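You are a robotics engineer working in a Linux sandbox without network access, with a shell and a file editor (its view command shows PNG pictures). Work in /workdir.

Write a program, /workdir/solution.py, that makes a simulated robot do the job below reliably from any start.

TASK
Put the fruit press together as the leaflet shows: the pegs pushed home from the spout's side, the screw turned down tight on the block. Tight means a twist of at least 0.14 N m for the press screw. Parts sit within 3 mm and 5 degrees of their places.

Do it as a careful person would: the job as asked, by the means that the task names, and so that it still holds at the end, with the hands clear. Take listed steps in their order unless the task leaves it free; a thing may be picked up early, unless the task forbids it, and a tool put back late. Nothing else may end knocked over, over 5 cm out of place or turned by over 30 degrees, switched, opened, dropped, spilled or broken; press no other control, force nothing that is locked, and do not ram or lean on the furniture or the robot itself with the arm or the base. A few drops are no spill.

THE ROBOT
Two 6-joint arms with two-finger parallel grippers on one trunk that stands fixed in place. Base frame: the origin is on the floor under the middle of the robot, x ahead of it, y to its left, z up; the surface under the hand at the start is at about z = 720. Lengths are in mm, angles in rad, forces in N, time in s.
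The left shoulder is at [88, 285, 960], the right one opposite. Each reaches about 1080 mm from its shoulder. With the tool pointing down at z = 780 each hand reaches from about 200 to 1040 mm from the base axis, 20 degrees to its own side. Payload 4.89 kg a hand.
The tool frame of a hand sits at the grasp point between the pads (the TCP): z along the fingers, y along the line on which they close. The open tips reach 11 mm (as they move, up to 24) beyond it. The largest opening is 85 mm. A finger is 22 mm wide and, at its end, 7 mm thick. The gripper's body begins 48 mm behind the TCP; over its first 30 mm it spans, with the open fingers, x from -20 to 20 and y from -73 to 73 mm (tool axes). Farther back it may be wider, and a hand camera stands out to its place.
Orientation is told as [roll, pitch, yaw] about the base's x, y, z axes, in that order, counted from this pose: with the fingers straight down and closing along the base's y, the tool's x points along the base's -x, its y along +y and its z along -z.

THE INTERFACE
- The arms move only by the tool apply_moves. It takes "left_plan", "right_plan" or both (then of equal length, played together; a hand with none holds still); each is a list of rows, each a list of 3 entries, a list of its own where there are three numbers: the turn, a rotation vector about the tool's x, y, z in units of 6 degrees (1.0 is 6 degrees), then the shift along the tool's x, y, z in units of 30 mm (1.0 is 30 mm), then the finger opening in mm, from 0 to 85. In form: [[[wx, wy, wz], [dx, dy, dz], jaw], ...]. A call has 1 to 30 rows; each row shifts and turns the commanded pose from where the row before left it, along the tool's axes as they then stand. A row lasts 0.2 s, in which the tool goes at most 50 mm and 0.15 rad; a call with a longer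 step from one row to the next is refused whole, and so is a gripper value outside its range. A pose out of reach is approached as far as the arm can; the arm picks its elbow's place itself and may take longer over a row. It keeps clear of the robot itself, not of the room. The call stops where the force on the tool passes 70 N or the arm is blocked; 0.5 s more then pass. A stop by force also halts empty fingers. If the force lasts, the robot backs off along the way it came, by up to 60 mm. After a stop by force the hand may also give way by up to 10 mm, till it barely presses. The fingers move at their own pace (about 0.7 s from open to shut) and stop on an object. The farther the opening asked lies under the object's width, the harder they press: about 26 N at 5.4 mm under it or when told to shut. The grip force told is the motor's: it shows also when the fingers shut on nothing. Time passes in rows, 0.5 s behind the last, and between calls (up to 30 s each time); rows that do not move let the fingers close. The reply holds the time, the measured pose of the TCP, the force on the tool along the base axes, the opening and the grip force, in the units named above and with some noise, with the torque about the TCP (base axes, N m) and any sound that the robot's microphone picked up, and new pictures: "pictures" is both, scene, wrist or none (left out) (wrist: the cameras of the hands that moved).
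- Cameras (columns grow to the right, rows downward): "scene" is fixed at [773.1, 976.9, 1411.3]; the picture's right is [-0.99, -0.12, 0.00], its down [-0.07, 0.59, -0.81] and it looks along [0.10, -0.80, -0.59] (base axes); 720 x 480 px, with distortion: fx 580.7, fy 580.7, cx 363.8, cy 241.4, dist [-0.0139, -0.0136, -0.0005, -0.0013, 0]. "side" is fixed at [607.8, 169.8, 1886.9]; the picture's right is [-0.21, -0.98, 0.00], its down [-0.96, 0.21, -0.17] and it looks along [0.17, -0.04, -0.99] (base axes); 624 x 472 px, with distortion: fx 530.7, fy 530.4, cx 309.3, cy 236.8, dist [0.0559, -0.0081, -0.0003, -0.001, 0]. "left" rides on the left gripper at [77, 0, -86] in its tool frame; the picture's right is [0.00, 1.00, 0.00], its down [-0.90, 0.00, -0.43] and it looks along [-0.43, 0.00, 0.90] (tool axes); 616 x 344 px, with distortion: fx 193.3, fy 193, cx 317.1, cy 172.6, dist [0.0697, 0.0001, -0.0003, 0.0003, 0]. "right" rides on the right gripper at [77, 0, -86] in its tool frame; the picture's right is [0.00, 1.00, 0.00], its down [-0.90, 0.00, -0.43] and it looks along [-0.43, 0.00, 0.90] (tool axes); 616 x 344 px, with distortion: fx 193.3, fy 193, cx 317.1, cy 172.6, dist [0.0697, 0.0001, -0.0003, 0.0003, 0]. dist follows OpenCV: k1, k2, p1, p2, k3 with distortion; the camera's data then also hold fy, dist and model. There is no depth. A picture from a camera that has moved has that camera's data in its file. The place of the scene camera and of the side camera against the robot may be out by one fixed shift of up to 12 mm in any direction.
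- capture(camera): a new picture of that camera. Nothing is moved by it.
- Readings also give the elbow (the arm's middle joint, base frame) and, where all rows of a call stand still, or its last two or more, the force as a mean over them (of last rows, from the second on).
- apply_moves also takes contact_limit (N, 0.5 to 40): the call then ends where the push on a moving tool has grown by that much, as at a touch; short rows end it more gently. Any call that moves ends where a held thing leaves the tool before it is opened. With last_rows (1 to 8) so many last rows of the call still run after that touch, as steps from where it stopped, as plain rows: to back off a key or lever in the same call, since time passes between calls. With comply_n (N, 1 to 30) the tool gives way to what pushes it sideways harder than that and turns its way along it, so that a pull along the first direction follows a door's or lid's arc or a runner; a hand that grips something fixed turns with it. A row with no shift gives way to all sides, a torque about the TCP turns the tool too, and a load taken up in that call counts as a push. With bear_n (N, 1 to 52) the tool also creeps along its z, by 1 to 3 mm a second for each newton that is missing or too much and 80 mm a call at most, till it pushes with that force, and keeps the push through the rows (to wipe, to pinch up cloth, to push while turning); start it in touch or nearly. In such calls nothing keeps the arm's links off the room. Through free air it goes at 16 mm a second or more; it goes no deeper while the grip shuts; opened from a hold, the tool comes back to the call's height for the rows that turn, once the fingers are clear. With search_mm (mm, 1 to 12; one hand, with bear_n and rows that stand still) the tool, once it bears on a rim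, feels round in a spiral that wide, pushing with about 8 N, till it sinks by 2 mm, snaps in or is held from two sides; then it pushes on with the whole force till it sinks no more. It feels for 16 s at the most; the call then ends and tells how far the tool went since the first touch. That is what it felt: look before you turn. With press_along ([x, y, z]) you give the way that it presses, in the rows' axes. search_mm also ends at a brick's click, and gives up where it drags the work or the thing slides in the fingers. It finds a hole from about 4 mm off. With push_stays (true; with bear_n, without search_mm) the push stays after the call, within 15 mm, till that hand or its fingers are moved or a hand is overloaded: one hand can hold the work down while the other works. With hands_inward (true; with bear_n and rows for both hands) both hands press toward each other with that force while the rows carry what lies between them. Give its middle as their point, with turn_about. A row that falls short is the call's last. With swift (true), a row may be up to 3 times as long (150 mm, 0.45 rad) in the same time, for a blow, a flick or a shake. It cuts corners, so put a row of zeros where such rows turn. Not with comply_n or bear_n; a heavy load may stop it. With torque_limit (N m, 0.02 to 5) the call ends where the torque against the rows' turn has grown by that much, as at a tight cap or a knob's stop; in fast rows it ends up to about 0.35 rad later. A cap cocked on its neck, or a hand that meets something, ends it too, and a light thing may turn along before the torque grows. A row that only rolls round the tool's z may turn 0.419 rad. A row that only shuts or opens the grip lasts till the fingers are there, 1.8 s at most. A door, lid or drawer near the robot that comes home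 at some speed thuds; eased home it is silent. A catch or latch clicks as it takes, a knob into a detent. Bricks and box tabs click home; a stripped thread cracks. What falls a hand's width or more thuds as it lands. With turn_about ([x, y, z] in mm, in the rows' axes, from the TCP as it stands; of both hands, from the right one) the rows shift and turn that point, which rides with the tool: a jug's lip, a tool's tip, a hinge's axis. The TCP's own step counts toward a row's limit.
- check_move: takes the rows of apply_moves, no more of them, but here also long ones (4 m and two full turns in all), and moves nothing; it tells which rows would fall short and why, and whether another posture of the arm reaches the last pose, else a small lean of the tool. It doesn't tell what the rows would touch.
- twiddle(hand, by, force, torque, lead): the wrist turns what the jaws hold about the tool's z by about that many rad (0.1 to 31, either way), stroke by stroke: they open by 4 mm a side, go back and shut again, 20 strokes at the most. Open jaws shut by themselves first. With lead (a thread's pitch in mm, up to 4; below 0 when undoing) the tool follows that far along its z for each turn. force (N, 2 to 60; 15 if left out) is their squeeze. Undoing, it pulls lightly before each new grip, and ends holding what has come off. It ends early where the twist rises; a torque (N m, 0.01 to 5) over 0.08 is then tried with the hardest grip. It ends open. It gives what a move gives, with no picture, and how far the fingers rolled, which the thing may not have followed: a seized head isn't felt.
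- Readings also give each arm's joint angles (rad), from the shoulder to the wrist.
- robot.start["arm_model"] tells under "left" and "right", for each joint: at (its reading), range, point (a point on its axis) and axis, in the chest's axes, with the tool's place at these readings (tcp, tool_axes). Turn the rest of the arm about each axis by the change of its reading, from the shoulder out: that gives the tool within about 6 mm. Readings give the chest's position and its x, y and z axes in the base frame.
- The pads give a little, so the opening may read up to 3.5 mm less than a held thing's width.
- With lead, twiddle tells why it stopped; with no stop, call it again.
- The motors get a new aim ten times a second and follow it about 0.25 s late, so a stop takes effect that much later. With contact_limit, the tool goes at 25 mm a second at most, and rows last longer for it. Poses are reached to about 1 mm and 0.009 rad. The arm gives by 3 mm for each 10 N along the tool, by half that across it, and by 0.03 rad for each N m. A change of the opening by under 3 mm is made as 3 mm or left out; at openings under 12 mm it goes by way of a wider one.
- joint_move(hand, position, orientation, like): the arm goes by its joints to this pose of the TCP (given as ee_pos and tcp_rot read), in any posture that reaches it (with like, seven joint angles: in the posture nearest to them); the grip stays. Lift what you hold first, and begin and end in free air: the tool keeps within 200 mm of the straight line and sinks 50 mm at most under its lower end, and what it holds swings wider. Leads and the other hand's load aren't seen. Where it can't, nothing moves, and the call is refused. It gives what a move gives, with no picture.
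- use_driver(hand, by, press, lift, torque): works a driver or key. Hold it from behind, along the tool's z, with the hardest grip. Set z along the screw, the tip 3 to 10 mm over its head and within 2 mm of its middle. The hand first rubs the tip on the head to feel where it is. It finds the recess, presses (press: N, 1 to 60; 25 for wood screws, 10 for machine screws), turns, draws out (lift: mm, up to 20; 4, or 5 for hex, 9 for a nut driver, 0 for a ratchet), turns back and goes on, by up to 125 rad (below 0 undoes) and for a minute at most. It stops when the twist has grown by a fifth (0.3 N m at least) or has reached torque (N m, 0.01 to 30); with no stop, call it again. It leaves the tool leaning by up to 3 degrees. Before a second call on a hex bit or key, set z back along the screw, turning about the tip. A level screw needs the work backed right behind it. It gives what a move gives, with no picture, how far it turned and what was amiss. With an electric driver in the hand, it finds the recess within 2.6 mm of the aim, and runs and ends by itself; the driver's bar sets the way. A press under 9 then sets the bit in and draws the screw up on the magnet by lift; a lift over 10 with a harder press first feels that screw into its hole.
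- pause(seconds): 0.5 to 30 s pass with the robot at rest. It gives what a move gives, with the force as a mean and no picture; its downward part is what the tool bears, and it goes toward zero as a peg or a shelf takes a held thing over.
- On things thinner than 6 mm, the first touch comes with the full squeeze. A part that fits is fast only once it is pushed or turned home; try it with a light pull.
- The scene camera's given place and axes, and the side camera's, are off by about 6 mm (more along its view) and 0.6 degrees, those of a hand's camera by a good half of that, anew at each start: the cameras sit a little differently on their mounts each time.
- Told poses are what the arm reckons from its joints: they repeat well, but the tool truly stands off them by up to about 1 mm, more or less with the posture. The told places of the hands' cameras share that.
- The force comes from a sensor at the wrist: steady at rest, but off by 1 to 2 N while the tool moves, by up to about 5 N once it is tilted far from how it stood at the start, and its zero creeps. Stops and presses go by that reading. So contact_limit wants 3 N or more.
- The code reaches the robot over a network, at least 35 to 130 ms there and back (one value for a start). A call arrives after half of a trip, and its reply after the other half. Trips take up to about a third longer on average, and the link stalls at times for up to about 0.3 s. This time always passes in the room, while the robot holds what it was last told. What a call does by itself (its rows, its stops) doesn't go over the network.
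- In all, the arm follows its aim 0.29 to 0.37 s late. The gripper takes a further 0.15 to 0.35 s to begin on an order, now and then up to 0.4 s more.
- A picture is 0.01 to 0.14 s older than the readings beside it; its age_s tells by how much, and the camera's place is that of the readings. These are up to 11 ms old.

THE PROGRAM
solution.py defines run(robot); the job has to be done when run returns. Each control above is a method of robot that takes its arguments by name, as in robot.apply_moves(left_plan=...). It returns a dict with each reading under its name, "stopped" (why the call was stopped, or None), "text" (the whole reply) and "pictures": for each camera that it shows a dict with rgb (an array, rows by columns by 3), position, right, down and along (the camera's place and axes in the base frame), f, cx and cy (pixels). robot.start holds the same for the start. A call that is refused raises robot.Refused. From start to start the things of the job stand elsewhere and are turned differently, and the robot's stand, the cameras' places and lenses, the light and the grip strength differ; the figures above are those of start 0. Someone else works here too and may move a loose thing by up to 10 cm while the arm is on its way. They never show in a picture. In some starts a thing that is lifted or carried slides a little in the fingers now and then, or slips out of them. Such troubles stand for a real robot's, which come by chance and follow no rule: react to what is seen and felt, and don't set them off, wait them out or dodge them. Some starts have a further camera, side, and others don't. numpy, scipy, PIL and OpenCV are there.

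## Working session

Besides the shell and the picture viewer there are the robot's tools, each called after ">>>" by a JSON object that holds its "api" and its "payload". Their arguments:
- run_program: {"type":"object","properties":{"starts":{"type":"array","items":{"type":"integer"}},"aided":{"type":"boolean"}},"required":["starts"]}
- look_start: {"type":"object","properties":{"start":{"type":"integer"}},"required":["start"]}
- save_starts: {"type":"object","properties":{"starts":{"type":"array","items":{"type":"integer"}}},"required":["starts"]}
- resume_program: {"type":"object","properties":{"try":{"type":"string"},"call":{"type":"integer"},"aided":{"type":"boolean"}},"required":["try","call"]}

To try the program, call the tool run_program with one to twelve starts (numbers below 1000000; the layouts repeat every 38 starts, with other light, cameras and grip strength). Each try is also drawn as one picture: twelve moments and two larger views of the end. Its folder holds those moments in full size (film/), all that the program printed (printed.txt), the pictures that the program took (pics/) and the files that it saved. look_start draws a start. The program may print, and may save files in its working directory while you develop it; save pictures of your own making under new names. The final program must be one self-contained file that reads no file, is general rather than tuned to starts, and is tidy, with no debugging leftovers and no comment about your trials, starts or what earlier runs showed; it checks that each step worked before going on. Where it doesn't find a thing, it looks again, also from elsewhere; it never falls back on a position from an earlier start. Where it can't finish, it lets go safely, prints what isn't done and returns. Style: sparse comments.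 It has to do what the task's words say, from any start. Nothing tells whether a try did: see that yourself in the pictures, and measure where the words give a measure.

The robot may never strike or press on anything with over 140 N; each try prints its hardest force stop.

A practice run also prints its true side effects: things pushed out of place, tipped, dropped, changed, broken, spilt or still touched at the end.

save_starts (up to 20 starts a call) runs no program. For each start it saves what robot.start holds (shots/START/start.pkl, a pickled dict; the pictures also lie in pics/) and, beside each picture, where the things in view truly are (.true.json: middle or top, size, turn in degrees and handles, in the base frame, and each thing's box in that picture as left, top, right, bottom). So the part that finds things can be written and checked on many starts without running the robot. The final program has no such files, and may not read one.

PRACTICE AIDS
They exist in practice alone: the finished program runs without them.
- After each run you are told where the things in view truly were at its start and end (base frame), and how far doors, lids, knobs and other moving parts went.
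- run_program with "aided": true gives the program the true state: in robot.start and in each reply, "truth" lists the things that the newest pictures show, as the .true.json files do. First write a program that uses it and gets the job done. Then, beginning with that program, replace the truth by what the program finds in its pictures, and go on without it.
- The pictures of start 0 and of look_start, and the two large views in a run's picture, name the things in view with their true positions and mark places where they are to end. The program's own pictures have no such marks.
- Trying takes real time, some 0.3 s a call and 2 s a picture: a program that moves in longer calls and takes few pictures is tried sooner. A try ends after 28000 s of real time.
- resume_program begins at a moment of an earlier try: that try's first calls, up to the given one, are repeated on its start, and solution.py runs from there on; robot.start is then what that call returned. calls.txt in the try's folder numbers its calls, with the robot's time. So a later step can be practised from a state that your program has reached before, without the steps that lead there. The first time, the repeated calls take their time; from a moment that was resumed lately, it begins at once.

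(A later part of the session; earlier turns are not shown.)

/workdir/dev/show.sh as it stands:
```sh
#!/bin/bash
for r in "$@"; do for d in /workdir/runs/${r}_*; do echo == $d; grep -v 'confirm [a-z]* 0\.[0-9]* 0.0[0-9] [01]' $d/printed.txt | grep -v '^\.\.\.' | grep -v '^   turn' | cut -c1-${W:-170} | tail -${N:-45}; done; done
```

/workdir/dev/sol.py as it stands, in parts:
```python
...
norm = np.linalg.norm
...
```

View /workdir/runs/036_start140/film.png

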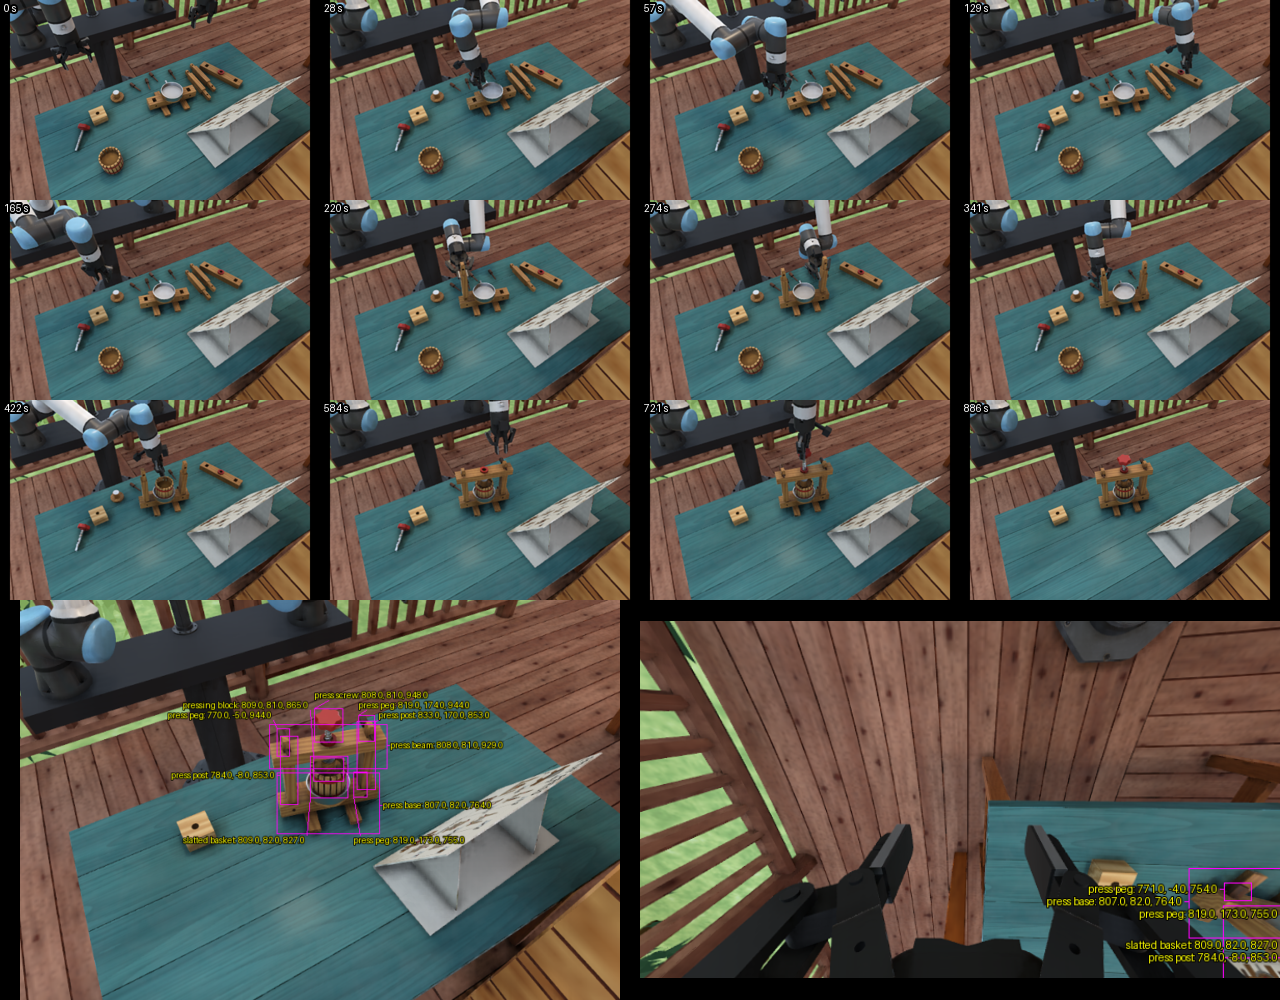

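```bash
cd /workdir && head -120 runs/036_start140/calls.txt | awk '{printf "%s:%s:%s  ", $1,$2,substr($4,1,3)} END{print ""}'; ls runs/036_start140/pics | head -80 | tr '\n' ' '; echo; cat dev/hooks.py; cat dev/run1.py; cat dev/build.sh; cat dev/mkresume.py
```

```text
1:3.3:app  2:5.5:app  3:5.5:cap  4:8.9:app  5:8.9:cap  6:12.3:app  7:12.3:cap  8:15.9:app  9:15.9:cap  10:19.5:app  11:19.5:cap  12:23.1:app  13:23.1:cap  14:27.7:app  15:27.7:cap  16:32.3:app  17:34.4:app  18:34.5:cap  19:37.8:app  20:37.9:cap  21:41.2:app  22:41.3:cap  23:44.8:app  24:44.9:cap  25:48.4:app  26:48.5:cap  27:52.0:app  28:52.1:cap  29:56.6:app  30:56.7:cap  31:91.2:app  32:95.8:app  33:95.9:cap  34:98.3:app  35:99.8:app  36:101.3:app  37:102.8:app  38:102.8:cap  39:105.5:app  40:105.6:cap  41:107.2:app  42:108.2:app  43:109.3:app  44:110.2:app  45:113.7:app  46:115.0:app  47:115.9:app  48:121.8:app  49:121.9:cap  50:125.3:app  51:125.3:cap  52:128.7:app  53:128.7:cap  54:132.3:app  55:132.3:cap  56:135.9:app  57:136.0:cap  58:139.3:app  59:139.4:cap  60:143.9:app  61:144.0:cap  62:148.3:app  63:150.6:app  64:150.7:cap  65:154.1:app  66:154.1:cap  67:157.5:app  68:157.5:cap  69:161.1:app  70:161.1:cap  71:164.7:app  72:164.8:cap  73:168.3:app  74:168.3:cap  75:172.9:app  76:173.0:cap  77:184.1:app  78:188.1:app  79:188.2:cap  80:190.6:app  81:192.1:app  82:194.0:app  83:195.6:app  84:195.6:cap  85:203.6:app  86:208.5:app  87:208.6:cap  88:209.7:app  89:209.7:cap  90:210.8:app  91:211.7:app  92:212.6:app  93:213.6:app  94:214.6:pau  95:215.5:app  96:216.4:app  97:217.4:app  98:218.3:app  99:219.2:app  100:220.1:app  101:221.0:app  102:221.9:app  103:222.8:app  104:223.8:app  105:224.7:app  106:225.6:app  107:226.5:app  108:227.4:app  109:228.3:app  110:229.2:app  111:230.2:app  112:231.1:app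  113:232.4:app  114:233.7:app  115:233.8:cap  116:240.2:app  117:240.3:cap  118:242.8:app  119:244.3:app  120:245.9:app  
000_left.json 000_left.png 000_right.json 000_right.png 000_scene.json 000_scene.png 000_side.json 000_side.png 004_left.json 004_left.png 006_left.json 006_left.png 009_left.json 009_left.png 011_left.json 011_left.png 014_left.json 014_left.png 016_left.json 016_left.png 019_left.json 019_left.png 023_right.json 023_right.png 025_right.json 025_right.png 028_right.json 028_right.png 030_right.json 030_right.png 033_right.json 033_right.png 035_right.json 035_right.png 038_right.json 038_right.png 042_left.json 042_left.png 048_left.json 048_left.png 051_left.json 051_left.png 062_left.json 062_left.png 064_left.json 064_left.png 067_left.json 067_left.png 069_left.json 069_left.png 072_left.json 072_left.png 074_left.json 074_left.png 077_left.json 077_left.png 080_right.json 080_right.png 083_right.json 083_right.png 085_right.json 085_right.png 087_right.json 087_right.png 090_right.json 090_right.png 092_right.json 092_right.png 094_right.json 094_right.png 098_left.json 098_left.png 104_left.json 104_left.png 108_left.json 108_left.png 110_left.json 110_left.png 138_left.json 138_left.png 


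import pickle, time
CLOCK=[0]
def log(*a):
    def f(x):
        if isinstance(x,(np.ndarray,tuple,list)) and len(x) and not isinstance(x[0],str): return '['+' '.join(f'{v:.1f}' for v in np.ravel(x))+']'
        if isinstance(x,(float,np.floating)): return f'{x:.2f}'
        return str(x)
    print(*map(f,a), flush=True)
REC=[]; CALLS=[]
NAMES={'base':'press base','beam':'press beam','post':'press post','peg':'press peg','basket':'slatted basket','block':'pressing block','stand':'screw block','screw':'press screw'}
def record(rig):
    robot=rig.robot
    class R:
        def __getattr__(s,k):
            f=getattr(robot,k)
            if k not in ('apply_moves','pause'): return f
            def g(**kw):
                r=f(**kw); CALLS.append({k:v for k,v in r.items() if k not in('pictures','text','truth')}); CLOCK[0]=r['t']
                snd=[l for l in r['text'].split('\n') if 'sound' in l or 'thud' in l or 'crack' in l]
                if snd: log('SOUND',r['t'],*snd)
                return r
            return g
        def capture(s,camera):
            r=robot.capture(camera=camera); w=rig.world
            REC.append(dict(cam=camera,pic=r['pictures'][camera],arms={a.name:(a.pose,a.width,a.correction) for a in rig.arms},z=w.z,t=CLOCK[0],
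                parts=[(p.pose,getattr(p.carrier,'name',None),p.local,p.step and STEPS.index(p.step)+1,getattr(p.carrier,'held_grip',None)) for p in w.parts],truth=r.get('truth')))
            print(f'  #{len(REC)-1}@{CLOCK[0]:.0f}',end='')
            arm=rig.left if camera=='left' else rig.right; T=r.get('truth'); p=arm.held
            if T and p:
                c=[t for t in (T['things'] if isinstance(T,dict) else T) if t['name']==NAMES[p.kind]]
                P=arm.pose@arm.held_grip
                if c:
                    t=min(c,key=lambda t:norm(np.array(t['centre'])-p.middle(P))); ax=P[2,0 if p.kind=='peg' else 2]
                    print(' TRUE',np.round((t['centre']-p.middle(P))@arm.pose[:3,:3]).astype(int),'tilt',t.get('tilt'),round(np.degrees(np.arccos(np.clip(ax,-1,1)))),end='')
            return r
    rig.robot=R()
def dump(robot,rig):
    pickle.dump((robot.start,REC,rig.world.inland>0,rig.world.ground),open('rec.pkl','wb'))
    pickle.dump(CALLS,open('calls.pkl','wb'))
    print('.'*2700)
def run(robot):
    rig=Job(robot); record(rig)
    try: rig.work()
    finally: dump(robot,rig)
#!/bin/bash
# usage: build.sh [extra dev files...]
cd /workdir; cat src/[a-z]_*.py > dev/sol.py; cat dev/sol.py "$@" > solution.py; python3 -m py_compile solution.py
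# mkresume.py LAST run:capture ...   (capture = first picture after the drop)
from off import *
import base64,zlib,re
S=[]
for a in sys.argv[2:]:
    run,k=a.split(':'); k=int(k); run=run.replace('_','_start')
    start,R,table,ground=pickle.load(open(f'/workdir/runs/{run}/rec.pkl','rb'))
    lines=open(f'/workdir/runs/{run}/calls.txt').read().strip().split('\n')
    caps=[i for i,l in enumerate(lines) if 'capture' in l]
    pauses=[i for i,l in enumerate(lines) if 'pause' in l and caps[k-1]<i<caps[k]]
    i=pauses[-1]; print(run,lines[i][:100])
    e=R[k]; start={a:b for a,b in start.items() if a!='truth'}
    start['pictures']={c:{a:b for a,b in v.items() if a!='rgb'} for c,v in start['pictures'].items()}
    S.append(dict(t=float(re.findall(r'[\d.]+',lines[i])[1]),start=start,table=table,ground=ground,z=e['z'],arms=e['arms'],parts=e['parts']))
blob=base64.b64encode(zlib.compress(pickle.dumps(S))).decode()
open('/tmp/run4.py','w').write(f'''
import base64,zlib,types
S=pickle.loads(zlib.decompress(base64.b64decode("{blob}")))
class Done(Exception): pass
class One(Job):
    def fit_part(s,step):
        if sum(p.step is not None for p in s.world.parts)>=s.count+{sys.argv[1]}: raise Done
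        super().fit_part(step)
def run(robot):
    s=min(S,key=lambda s:abs(s['t']-robot.start['t'])); print('state',s['t'],robot.start['t'])
    rig=One(types.SimpleNamespace(start=s['start'])); rig.robot=robot; w=rig.world
    w.z=s['z']; w.inland=ndimage.distance_transform_edt(s['table'])*CELL; w.ground=s['ground']
    w.fixture_gap=ndimage.distance_transform_edt(~(s['table']&~s['ground']))*CELL+9
    rig.calibrated=rig.placed=True; rig.tours=1
    for a in rig.arms: a.correction=s['arms'][a.name][2]; a.read(robot.start); a.aim=a.pose; a.jaw=min(a.width,85)
    for p,(pose,holder,local,seat,_) in zip(w.parts,s['parts']): p.hand_over(rig.base if seat else None,pose,STEPS[seat-1] if seat else None)
    rig.count=sum(p.step is not None for p in w.parts); record(rig); seen=[]
    try:
        for _ in range(6):
            try: rig.assemble(); break
            except (Trouble,robot.Refused) as e:
                print('Setback:',e); seen.append(str(e))
                if seen[-2:]==[str(e)]*2 and 'slipped' not in str(e): break
            except Done: print('Not further'); break
        rig.withdraw()
    finally: dump(types.SimpleNamespace(start=s['start']),rig)
''')
```

```bash
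cd /workdir && cat > dev/check036.py <<'E'
import numpy as np
# start: base(x,y,yaw), posts, pegs, basket, block, beam, screw  (copied from the run's reply)
D={
116:((778,60,-120),[(732,-20),(826,139)],[(814,145),(720,-13),(815,145),(720,-13)],(779,60),(779,59),(779,59),(779,59)),
119:((794,39,-76),[(818,-50),(773,128)],[(805,-53),(760,125),(758,125),(804,-53)],(796,40),(796,38),(796,40),(796,40)),
122:((748,-60,-120),[(795,19),(704,-141)],[(783,25),(691,-134),(692,-133),(783,26)],(749,-59),(748,-60),(749,-61),(749,-61)),
125:((779,-39,-121),[(734,-119),(828,40)],[(722,-111),(816,46),(722,-111),(815,47)],(781,-39),(781,-40),(781,-39),(781,-39)),
128:((824,141,-90),[(824,49),(826,233)],[(811,50),(813,234),(810,48),(811,232)],(825,141),(825,141),(826,141),(826,141)),
131:((778,-38,-89),[(778,53),(780,-131)],[(766,-130),(764,54),(765,-131),(764,54)],(779,-38),(779,-38),(779,-39),(779,-39)),
134:((794,80,-106),[(821,168),(771,-9)],[(757,-6),(807,172),(807,173),(758,-4)],(797,80),(796,79),(796,80),(796,80)),
137:((839,180,-75),[(865,91),(816,269)],[(851,87),(804,266),(803,265),(851,88)],(839,181),(840,179),(841,180),(841,180)),
140:((807,82,-105),[(784,-8),(833,170)],[(819,174),(771,-4),(819,173),(770,-5)],(809,82),(809,81),(808,81),(808,81)),
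143:((824,119,-75),[(802,209),(848,31)],[(835,28),(788,206),(789,206),(835,28)],(824,120),(825,119),(825,120),(825,120)),
146:((793,181,-75),[(771,270),(818,92)],[(805,88),(805,89),(758,267),(758,266)],(794,180),(795,181),(795,181),(795,181)),
149:((822,140,-90),[(823,49),(824,232)],[(810,233),(810,233),(809,48),(808,49)],(824,140),(823,141),(823,141),(823,141))}
for s,(b,posts,pegs,ba,bl,be,sc) in D.items():
    posts=np.array(posts,float); c=posts.mean(0); u=posts[0]-posts[1]; u/=np.linalg.norm(u); n=np.array([-u[1],u[0]]); n*=-np.sign(n[0])
    print(s,'peg out',[round(float((np.array(p)-c)@n),1) for p in pegs],'peg side',[round(abs(abs(float((np.array(p)-c)@u))-92),1) for p in pegs],
          'basket/block/beam/screw off',[round(float(np.linalg.norm(np.array(p)-c)),1) for p in (ba,bl,be,sc)])
E
python3 dev/check036.py
```

```text
116 peg out [13.4, 13.9, 12.5, 13.9] peg side [0.6, 0.4, 0.1, 0.4] basket/block/beam/screw off [0.5, 0.5, 0.5, 0.5]
119 peg out [13.3, 13.3, 15.3, 14.3] peg side [0.5, 0.1, 0.6, 0.7] basket/block/beam/screw off [1.1, 1.1, 1.1, 1.1]
122 peg out [13.4, 14.8, 14.4, 13.9] peg side [0.7, 0.4, 1.0, 0.2] basket/block/beam/screw off [2.1, 1.8, 0.5, 0.5]
125 peg out [14.4, 13.4, 14.4, 14.8] peg side [0.4, 0.6, 0.4, 0.2] basket/block/beam/screw off [0.5, 0.5, 0.5, 0.5]
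128 peg out [13.0, 13.0, 14.0, 15.0] peg side [0.9, 0.9, 1.2, 1.2] basket/block/beam/screw off [0.0, 0.0, 1.0, 1.0]
131 peg out [14.0, 14.0, 15.0, 14.0] peg side [1.1, 1.2, 0.2, 1.2] basket/block/beam/screw off [1.0, 1.0, 0.0, 0.0]
134 peg out [14.3, 14.6, 14.8, 13.9] peg side [0.9, 0.0, 1.0, 1.3] basket/block/beam/screw off [1.1, 0.5, 0.5, 0.5]
137 peg out [14.6, 12.4, 13.6, 14.3] peg side [0.5, 0.6, 0.1, 0.5] basket/block/beam/screw off [1.8, 1.1, 0.5, 0.5]
140 peg out [14.6, 13.6, 14.3, 14.3] peg side [0.5, 0.1, 0.5, 1.1] basket/block/beam/screw off [1.1, 0.5, 0.5, 0.5]
143 peg out [13.3, 14.3, 13.3, 13.3] peg side [0.4, 0.5, 0.3, 0.4] basket/block/beam/screw off [1.0, 1.0, 0.0, 0.0]
146 peg out [13.6, 13.3, 13.3, 13.6] peg side [0.6, 0.4, 0.5, 0.5] basket/block/beam/screw off [1.1, 0.5, 0.5, 0.5]
149 peg out [14.0, 14.0, 14.0, 15.0] peg side [0.4, 0.4, 0.6, 0.4] basket/block/beam/screw off [0.7, 0.7, 0.7, 0.7]
```

```bash
cd /workdir && cat > solution.py <<'E'
def run(robot):
    print(robot.start.get("stopped"))
    print(robot.start["text"][:1500])
E
```

```text
(no output)
```

>>> {"api": "resume_program", "payload": {"try": "036_start140", "call": 47}}

```text
start 140: the program ran to its end; ended at 116 s after 0 calls; force stops 0; side effects: none; picture: runs/037_start140/film.png
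truly, at the start (base frame, mm): press base middle [823.0, 117.0, 764.0], turned -98.0 degrees; press post middle [804.0, 292.0, 738.0], turned -92.0 degrees; press post middle [769.0, 349.0, 738.0], turned -91.0 degrees; press peg middle [664.0, 218.0, 728.0], turned -94.0 degrees; press peg middle [629.0, 116.0, 728.0], turned -84.0 degrees; press peg middle [662.0, 63.0, 728.0], turned -102.0 degrees; press peg middle [650.0, -6.0, 728.0], turned -72.0 degrees; slatted basket middle [992.0, -265.0, 760.0], turned -54.0 degrees; pressing block middle [665.0, -118.0, 743.0], turned 120.0 degrees; press beam middle [803.0, 453.0, 739.0], turned 21.0 degrees; press screw middle [813.0, -350.0, 737.0], turned -37.0 degrees; screw block middle [740.0, -240.0, 740.0], turned -90.0 degrees
truly, at the end (base frame, mm): press base middle [807.0, 82.0, 764.0], turned -105.0 degrees; press post middle [804.0, 292.0, 738.0], turned -92.0 degrees; press post middle [769.0, 349.0, 738.0], turned -91.0 degrees; press peg middle [664.0, 218.0, 728.0], turned -94.0 degrees; press peg middle [629.0, 116.0, 728.0], turned -84.0 degrees; press peg middle [662.0, 63.0, 728.0], turned -102.0 degrees; press peg middle [650.0, -6.0, 728.0], turned -72.0 degrees; slatted basket middle [992.0, -265.0, 760.0], turned -54.0 degrees; pressing block middle [665.0, -118.0, 743.0], turned 120.0 degrees; press beam middle [803.0, 453.0, 739.0], turned 21.0 degrees; press screw middle [813.0, -350.0, 737.0], turned -37.0 degrees; leaflet middle [1101.0, 296.0, 853.0], turned -86.0 degrees; screw block middle [740.0, -240.0, 740.0], turned -90.0 degrees
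None
t: 115.9
left_ee_pos: [858.4, 68.7, 816.9]
left_tcp_rot: [-0.188, 0.002, -1.835]
left_force: [0.0, 0.6, -0.8]
left_ft_torque: [-0.05, 0.02, -0.01]
left_width: 18.0
left_grasp_force: 0.1
left_joint angles: [0.262, 1.415, 0.0, 0.033, 1.262, 1.573, -1.573]
left_elbow: [463.9, 305.2, 1025.9]
left hand out of reach, approached as far as the arm can: row 1 (row 1: joint 3 at its end (1 is at the shoulder); short by 11.0 mm and 0.0 rad)
right_ee_pos: [451.4, -560.3, 1012.2]
right_tcp_rot: [-0.002, 0.007, 0.002]
right_force: [-0.4, 0.1, 0.2]
right_ft_torque: [-0.02, -0.05, 0.01]
right_width: 39.6
right_grasp_force: 0.1
right_joint angles: [-0.668, -0.182, 0.0, 2.073, 1.887, 1.576, -0.67]
right_elbow: [4.0, -367.0, 1378.1]
left joints allow a turn about the tool's z of: [1.396, -4.538]
chest position: [-0.1, -0.0, 959.9]
chest axes: [[1.0, 0.0, 0.0], [0.0, 1.0, 0.0], [0.0, 0.0, 1.0]]
```

```bash
cd /workdir && cp dev/final_036.py solution.py && wc -l solution.py
```

```text
1964 solution.py
```

```bash
cd /workdir && cmp solution.py runs/036_start146/solution.py && echo "identical to the tested file" && python3 -c "import solution; print(solution.run)"; grep -H "Setback" runs/036_start*/printed.txt; for r in 034 035; do echo $r; grep -H "Setback\|Not done" runs/${r}_start*/printed.txt | sed 's/runs\///; s/\/printed.txt//; s/ *#[0-9@]*//g' | cut -c1-120 | uniq -c; done
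```

```text
identical to the tested file
<function run at 0x7fba1c387240>
runs/036_start116/printed.txt:Setback: the basket is not where it was
runs/036_start131/printed.txt:Setback: the basket slipped out of the right hand
runs/036_start134/printed.txt:Setback: the base is not where it was
runs/036_start137/printed.txt:Setback: the post is not where it was
runs/036_start140/printed.txt:Setback: the left arm was stopped on its way
runs/036_start146/printed.txt:Setback: the post slipped out of the right hand
runs/036_start146/printed.txt:Setback: the screw slipped out of the right hand
runs/036_start149/printed.txt:Setback: the post is not where it was
034
      1 034_start126:Setback: the post is not where it was
      1 034_start132:Setback: the post slipped out of the left hand
      1 034_start138:Setback: the post is not where it was
      1 034_start138:Setback: the block is not where it was
      1 034_start138:Setback: the screw slipped out of the right hand
      1 034_start144:Setback: the post is not where it was
     11 034_start144:Setback: there is no way to take the beam
      1 034_start144:Not done: beam, upper peg, upper peg, screw, tightening
035
      1 035_start115:Setback: the press is not where it was
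      1 035_start121:Setback: the base is not where it was
      1 035_start121:Setback: the post slipped out of the left hand
      1 035_start121:Setback: the beam slipped out of the left hand
      1 035_start124:Setback: the base is not where it was
      1 035_start130:Setback: the screw slipped out of the right hand
      1 035_start130:Setback: the beam is not where it was
      1 035_start136:Setback: the beam is not where it was
      1 035_start139:Setback: the base is not where it was
      1 035_start142:Setback: the post is not where it was
      1 035_start145:Setback: the basket slipped out of the right hand
      2 035_start145:Setback: the screw slipped out of the right hand
      1 035_start148:Setback: the block slipped out of the right hand
      1 035_start148:Setback: the beam slipped out of the left hand
      1 035_start148:Setback: the beam is not where it was
```

View /workdir/runs/036_start146/film.png

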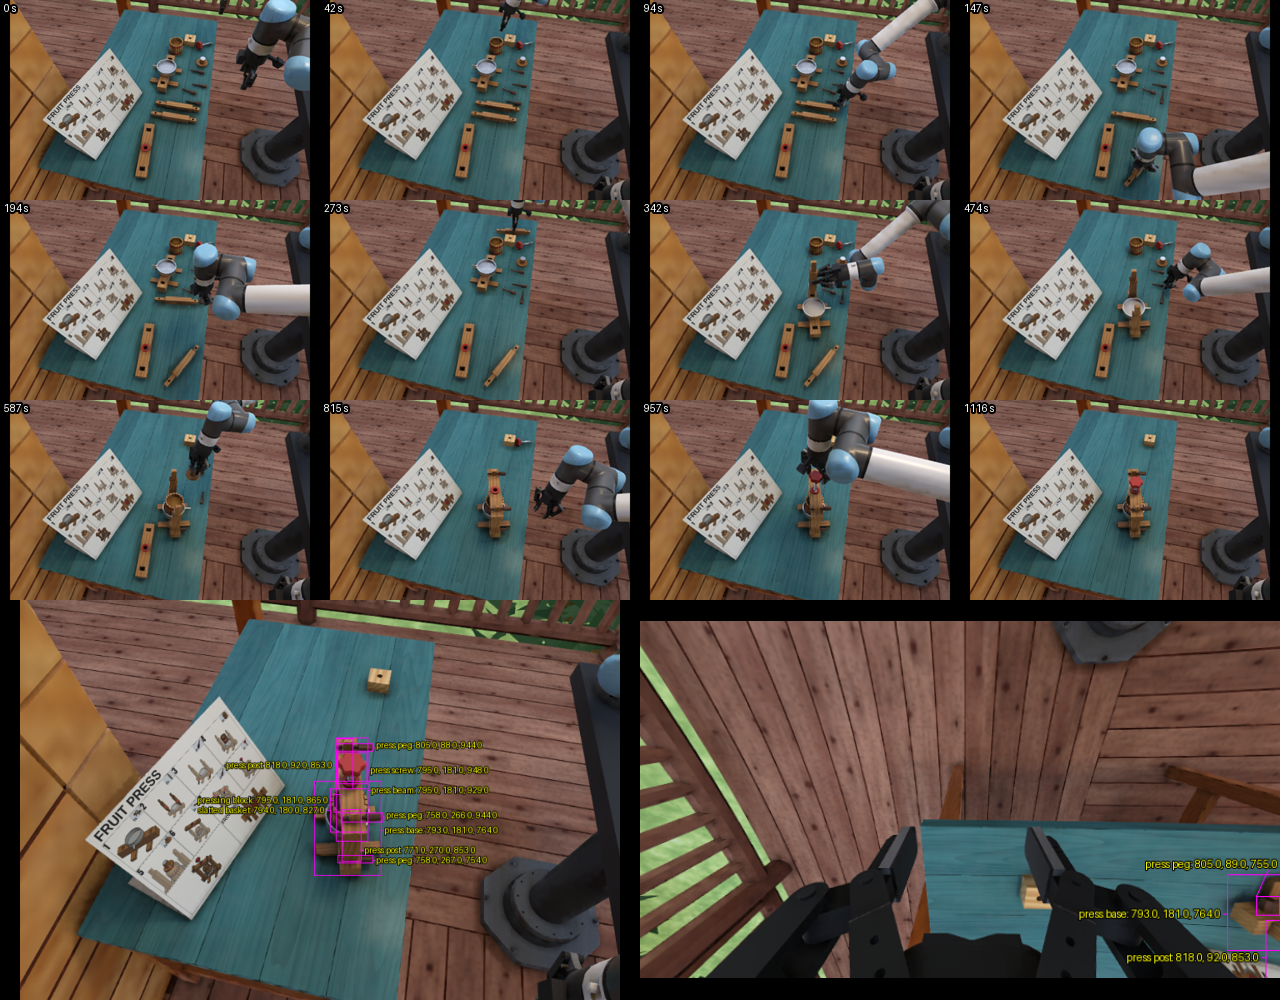

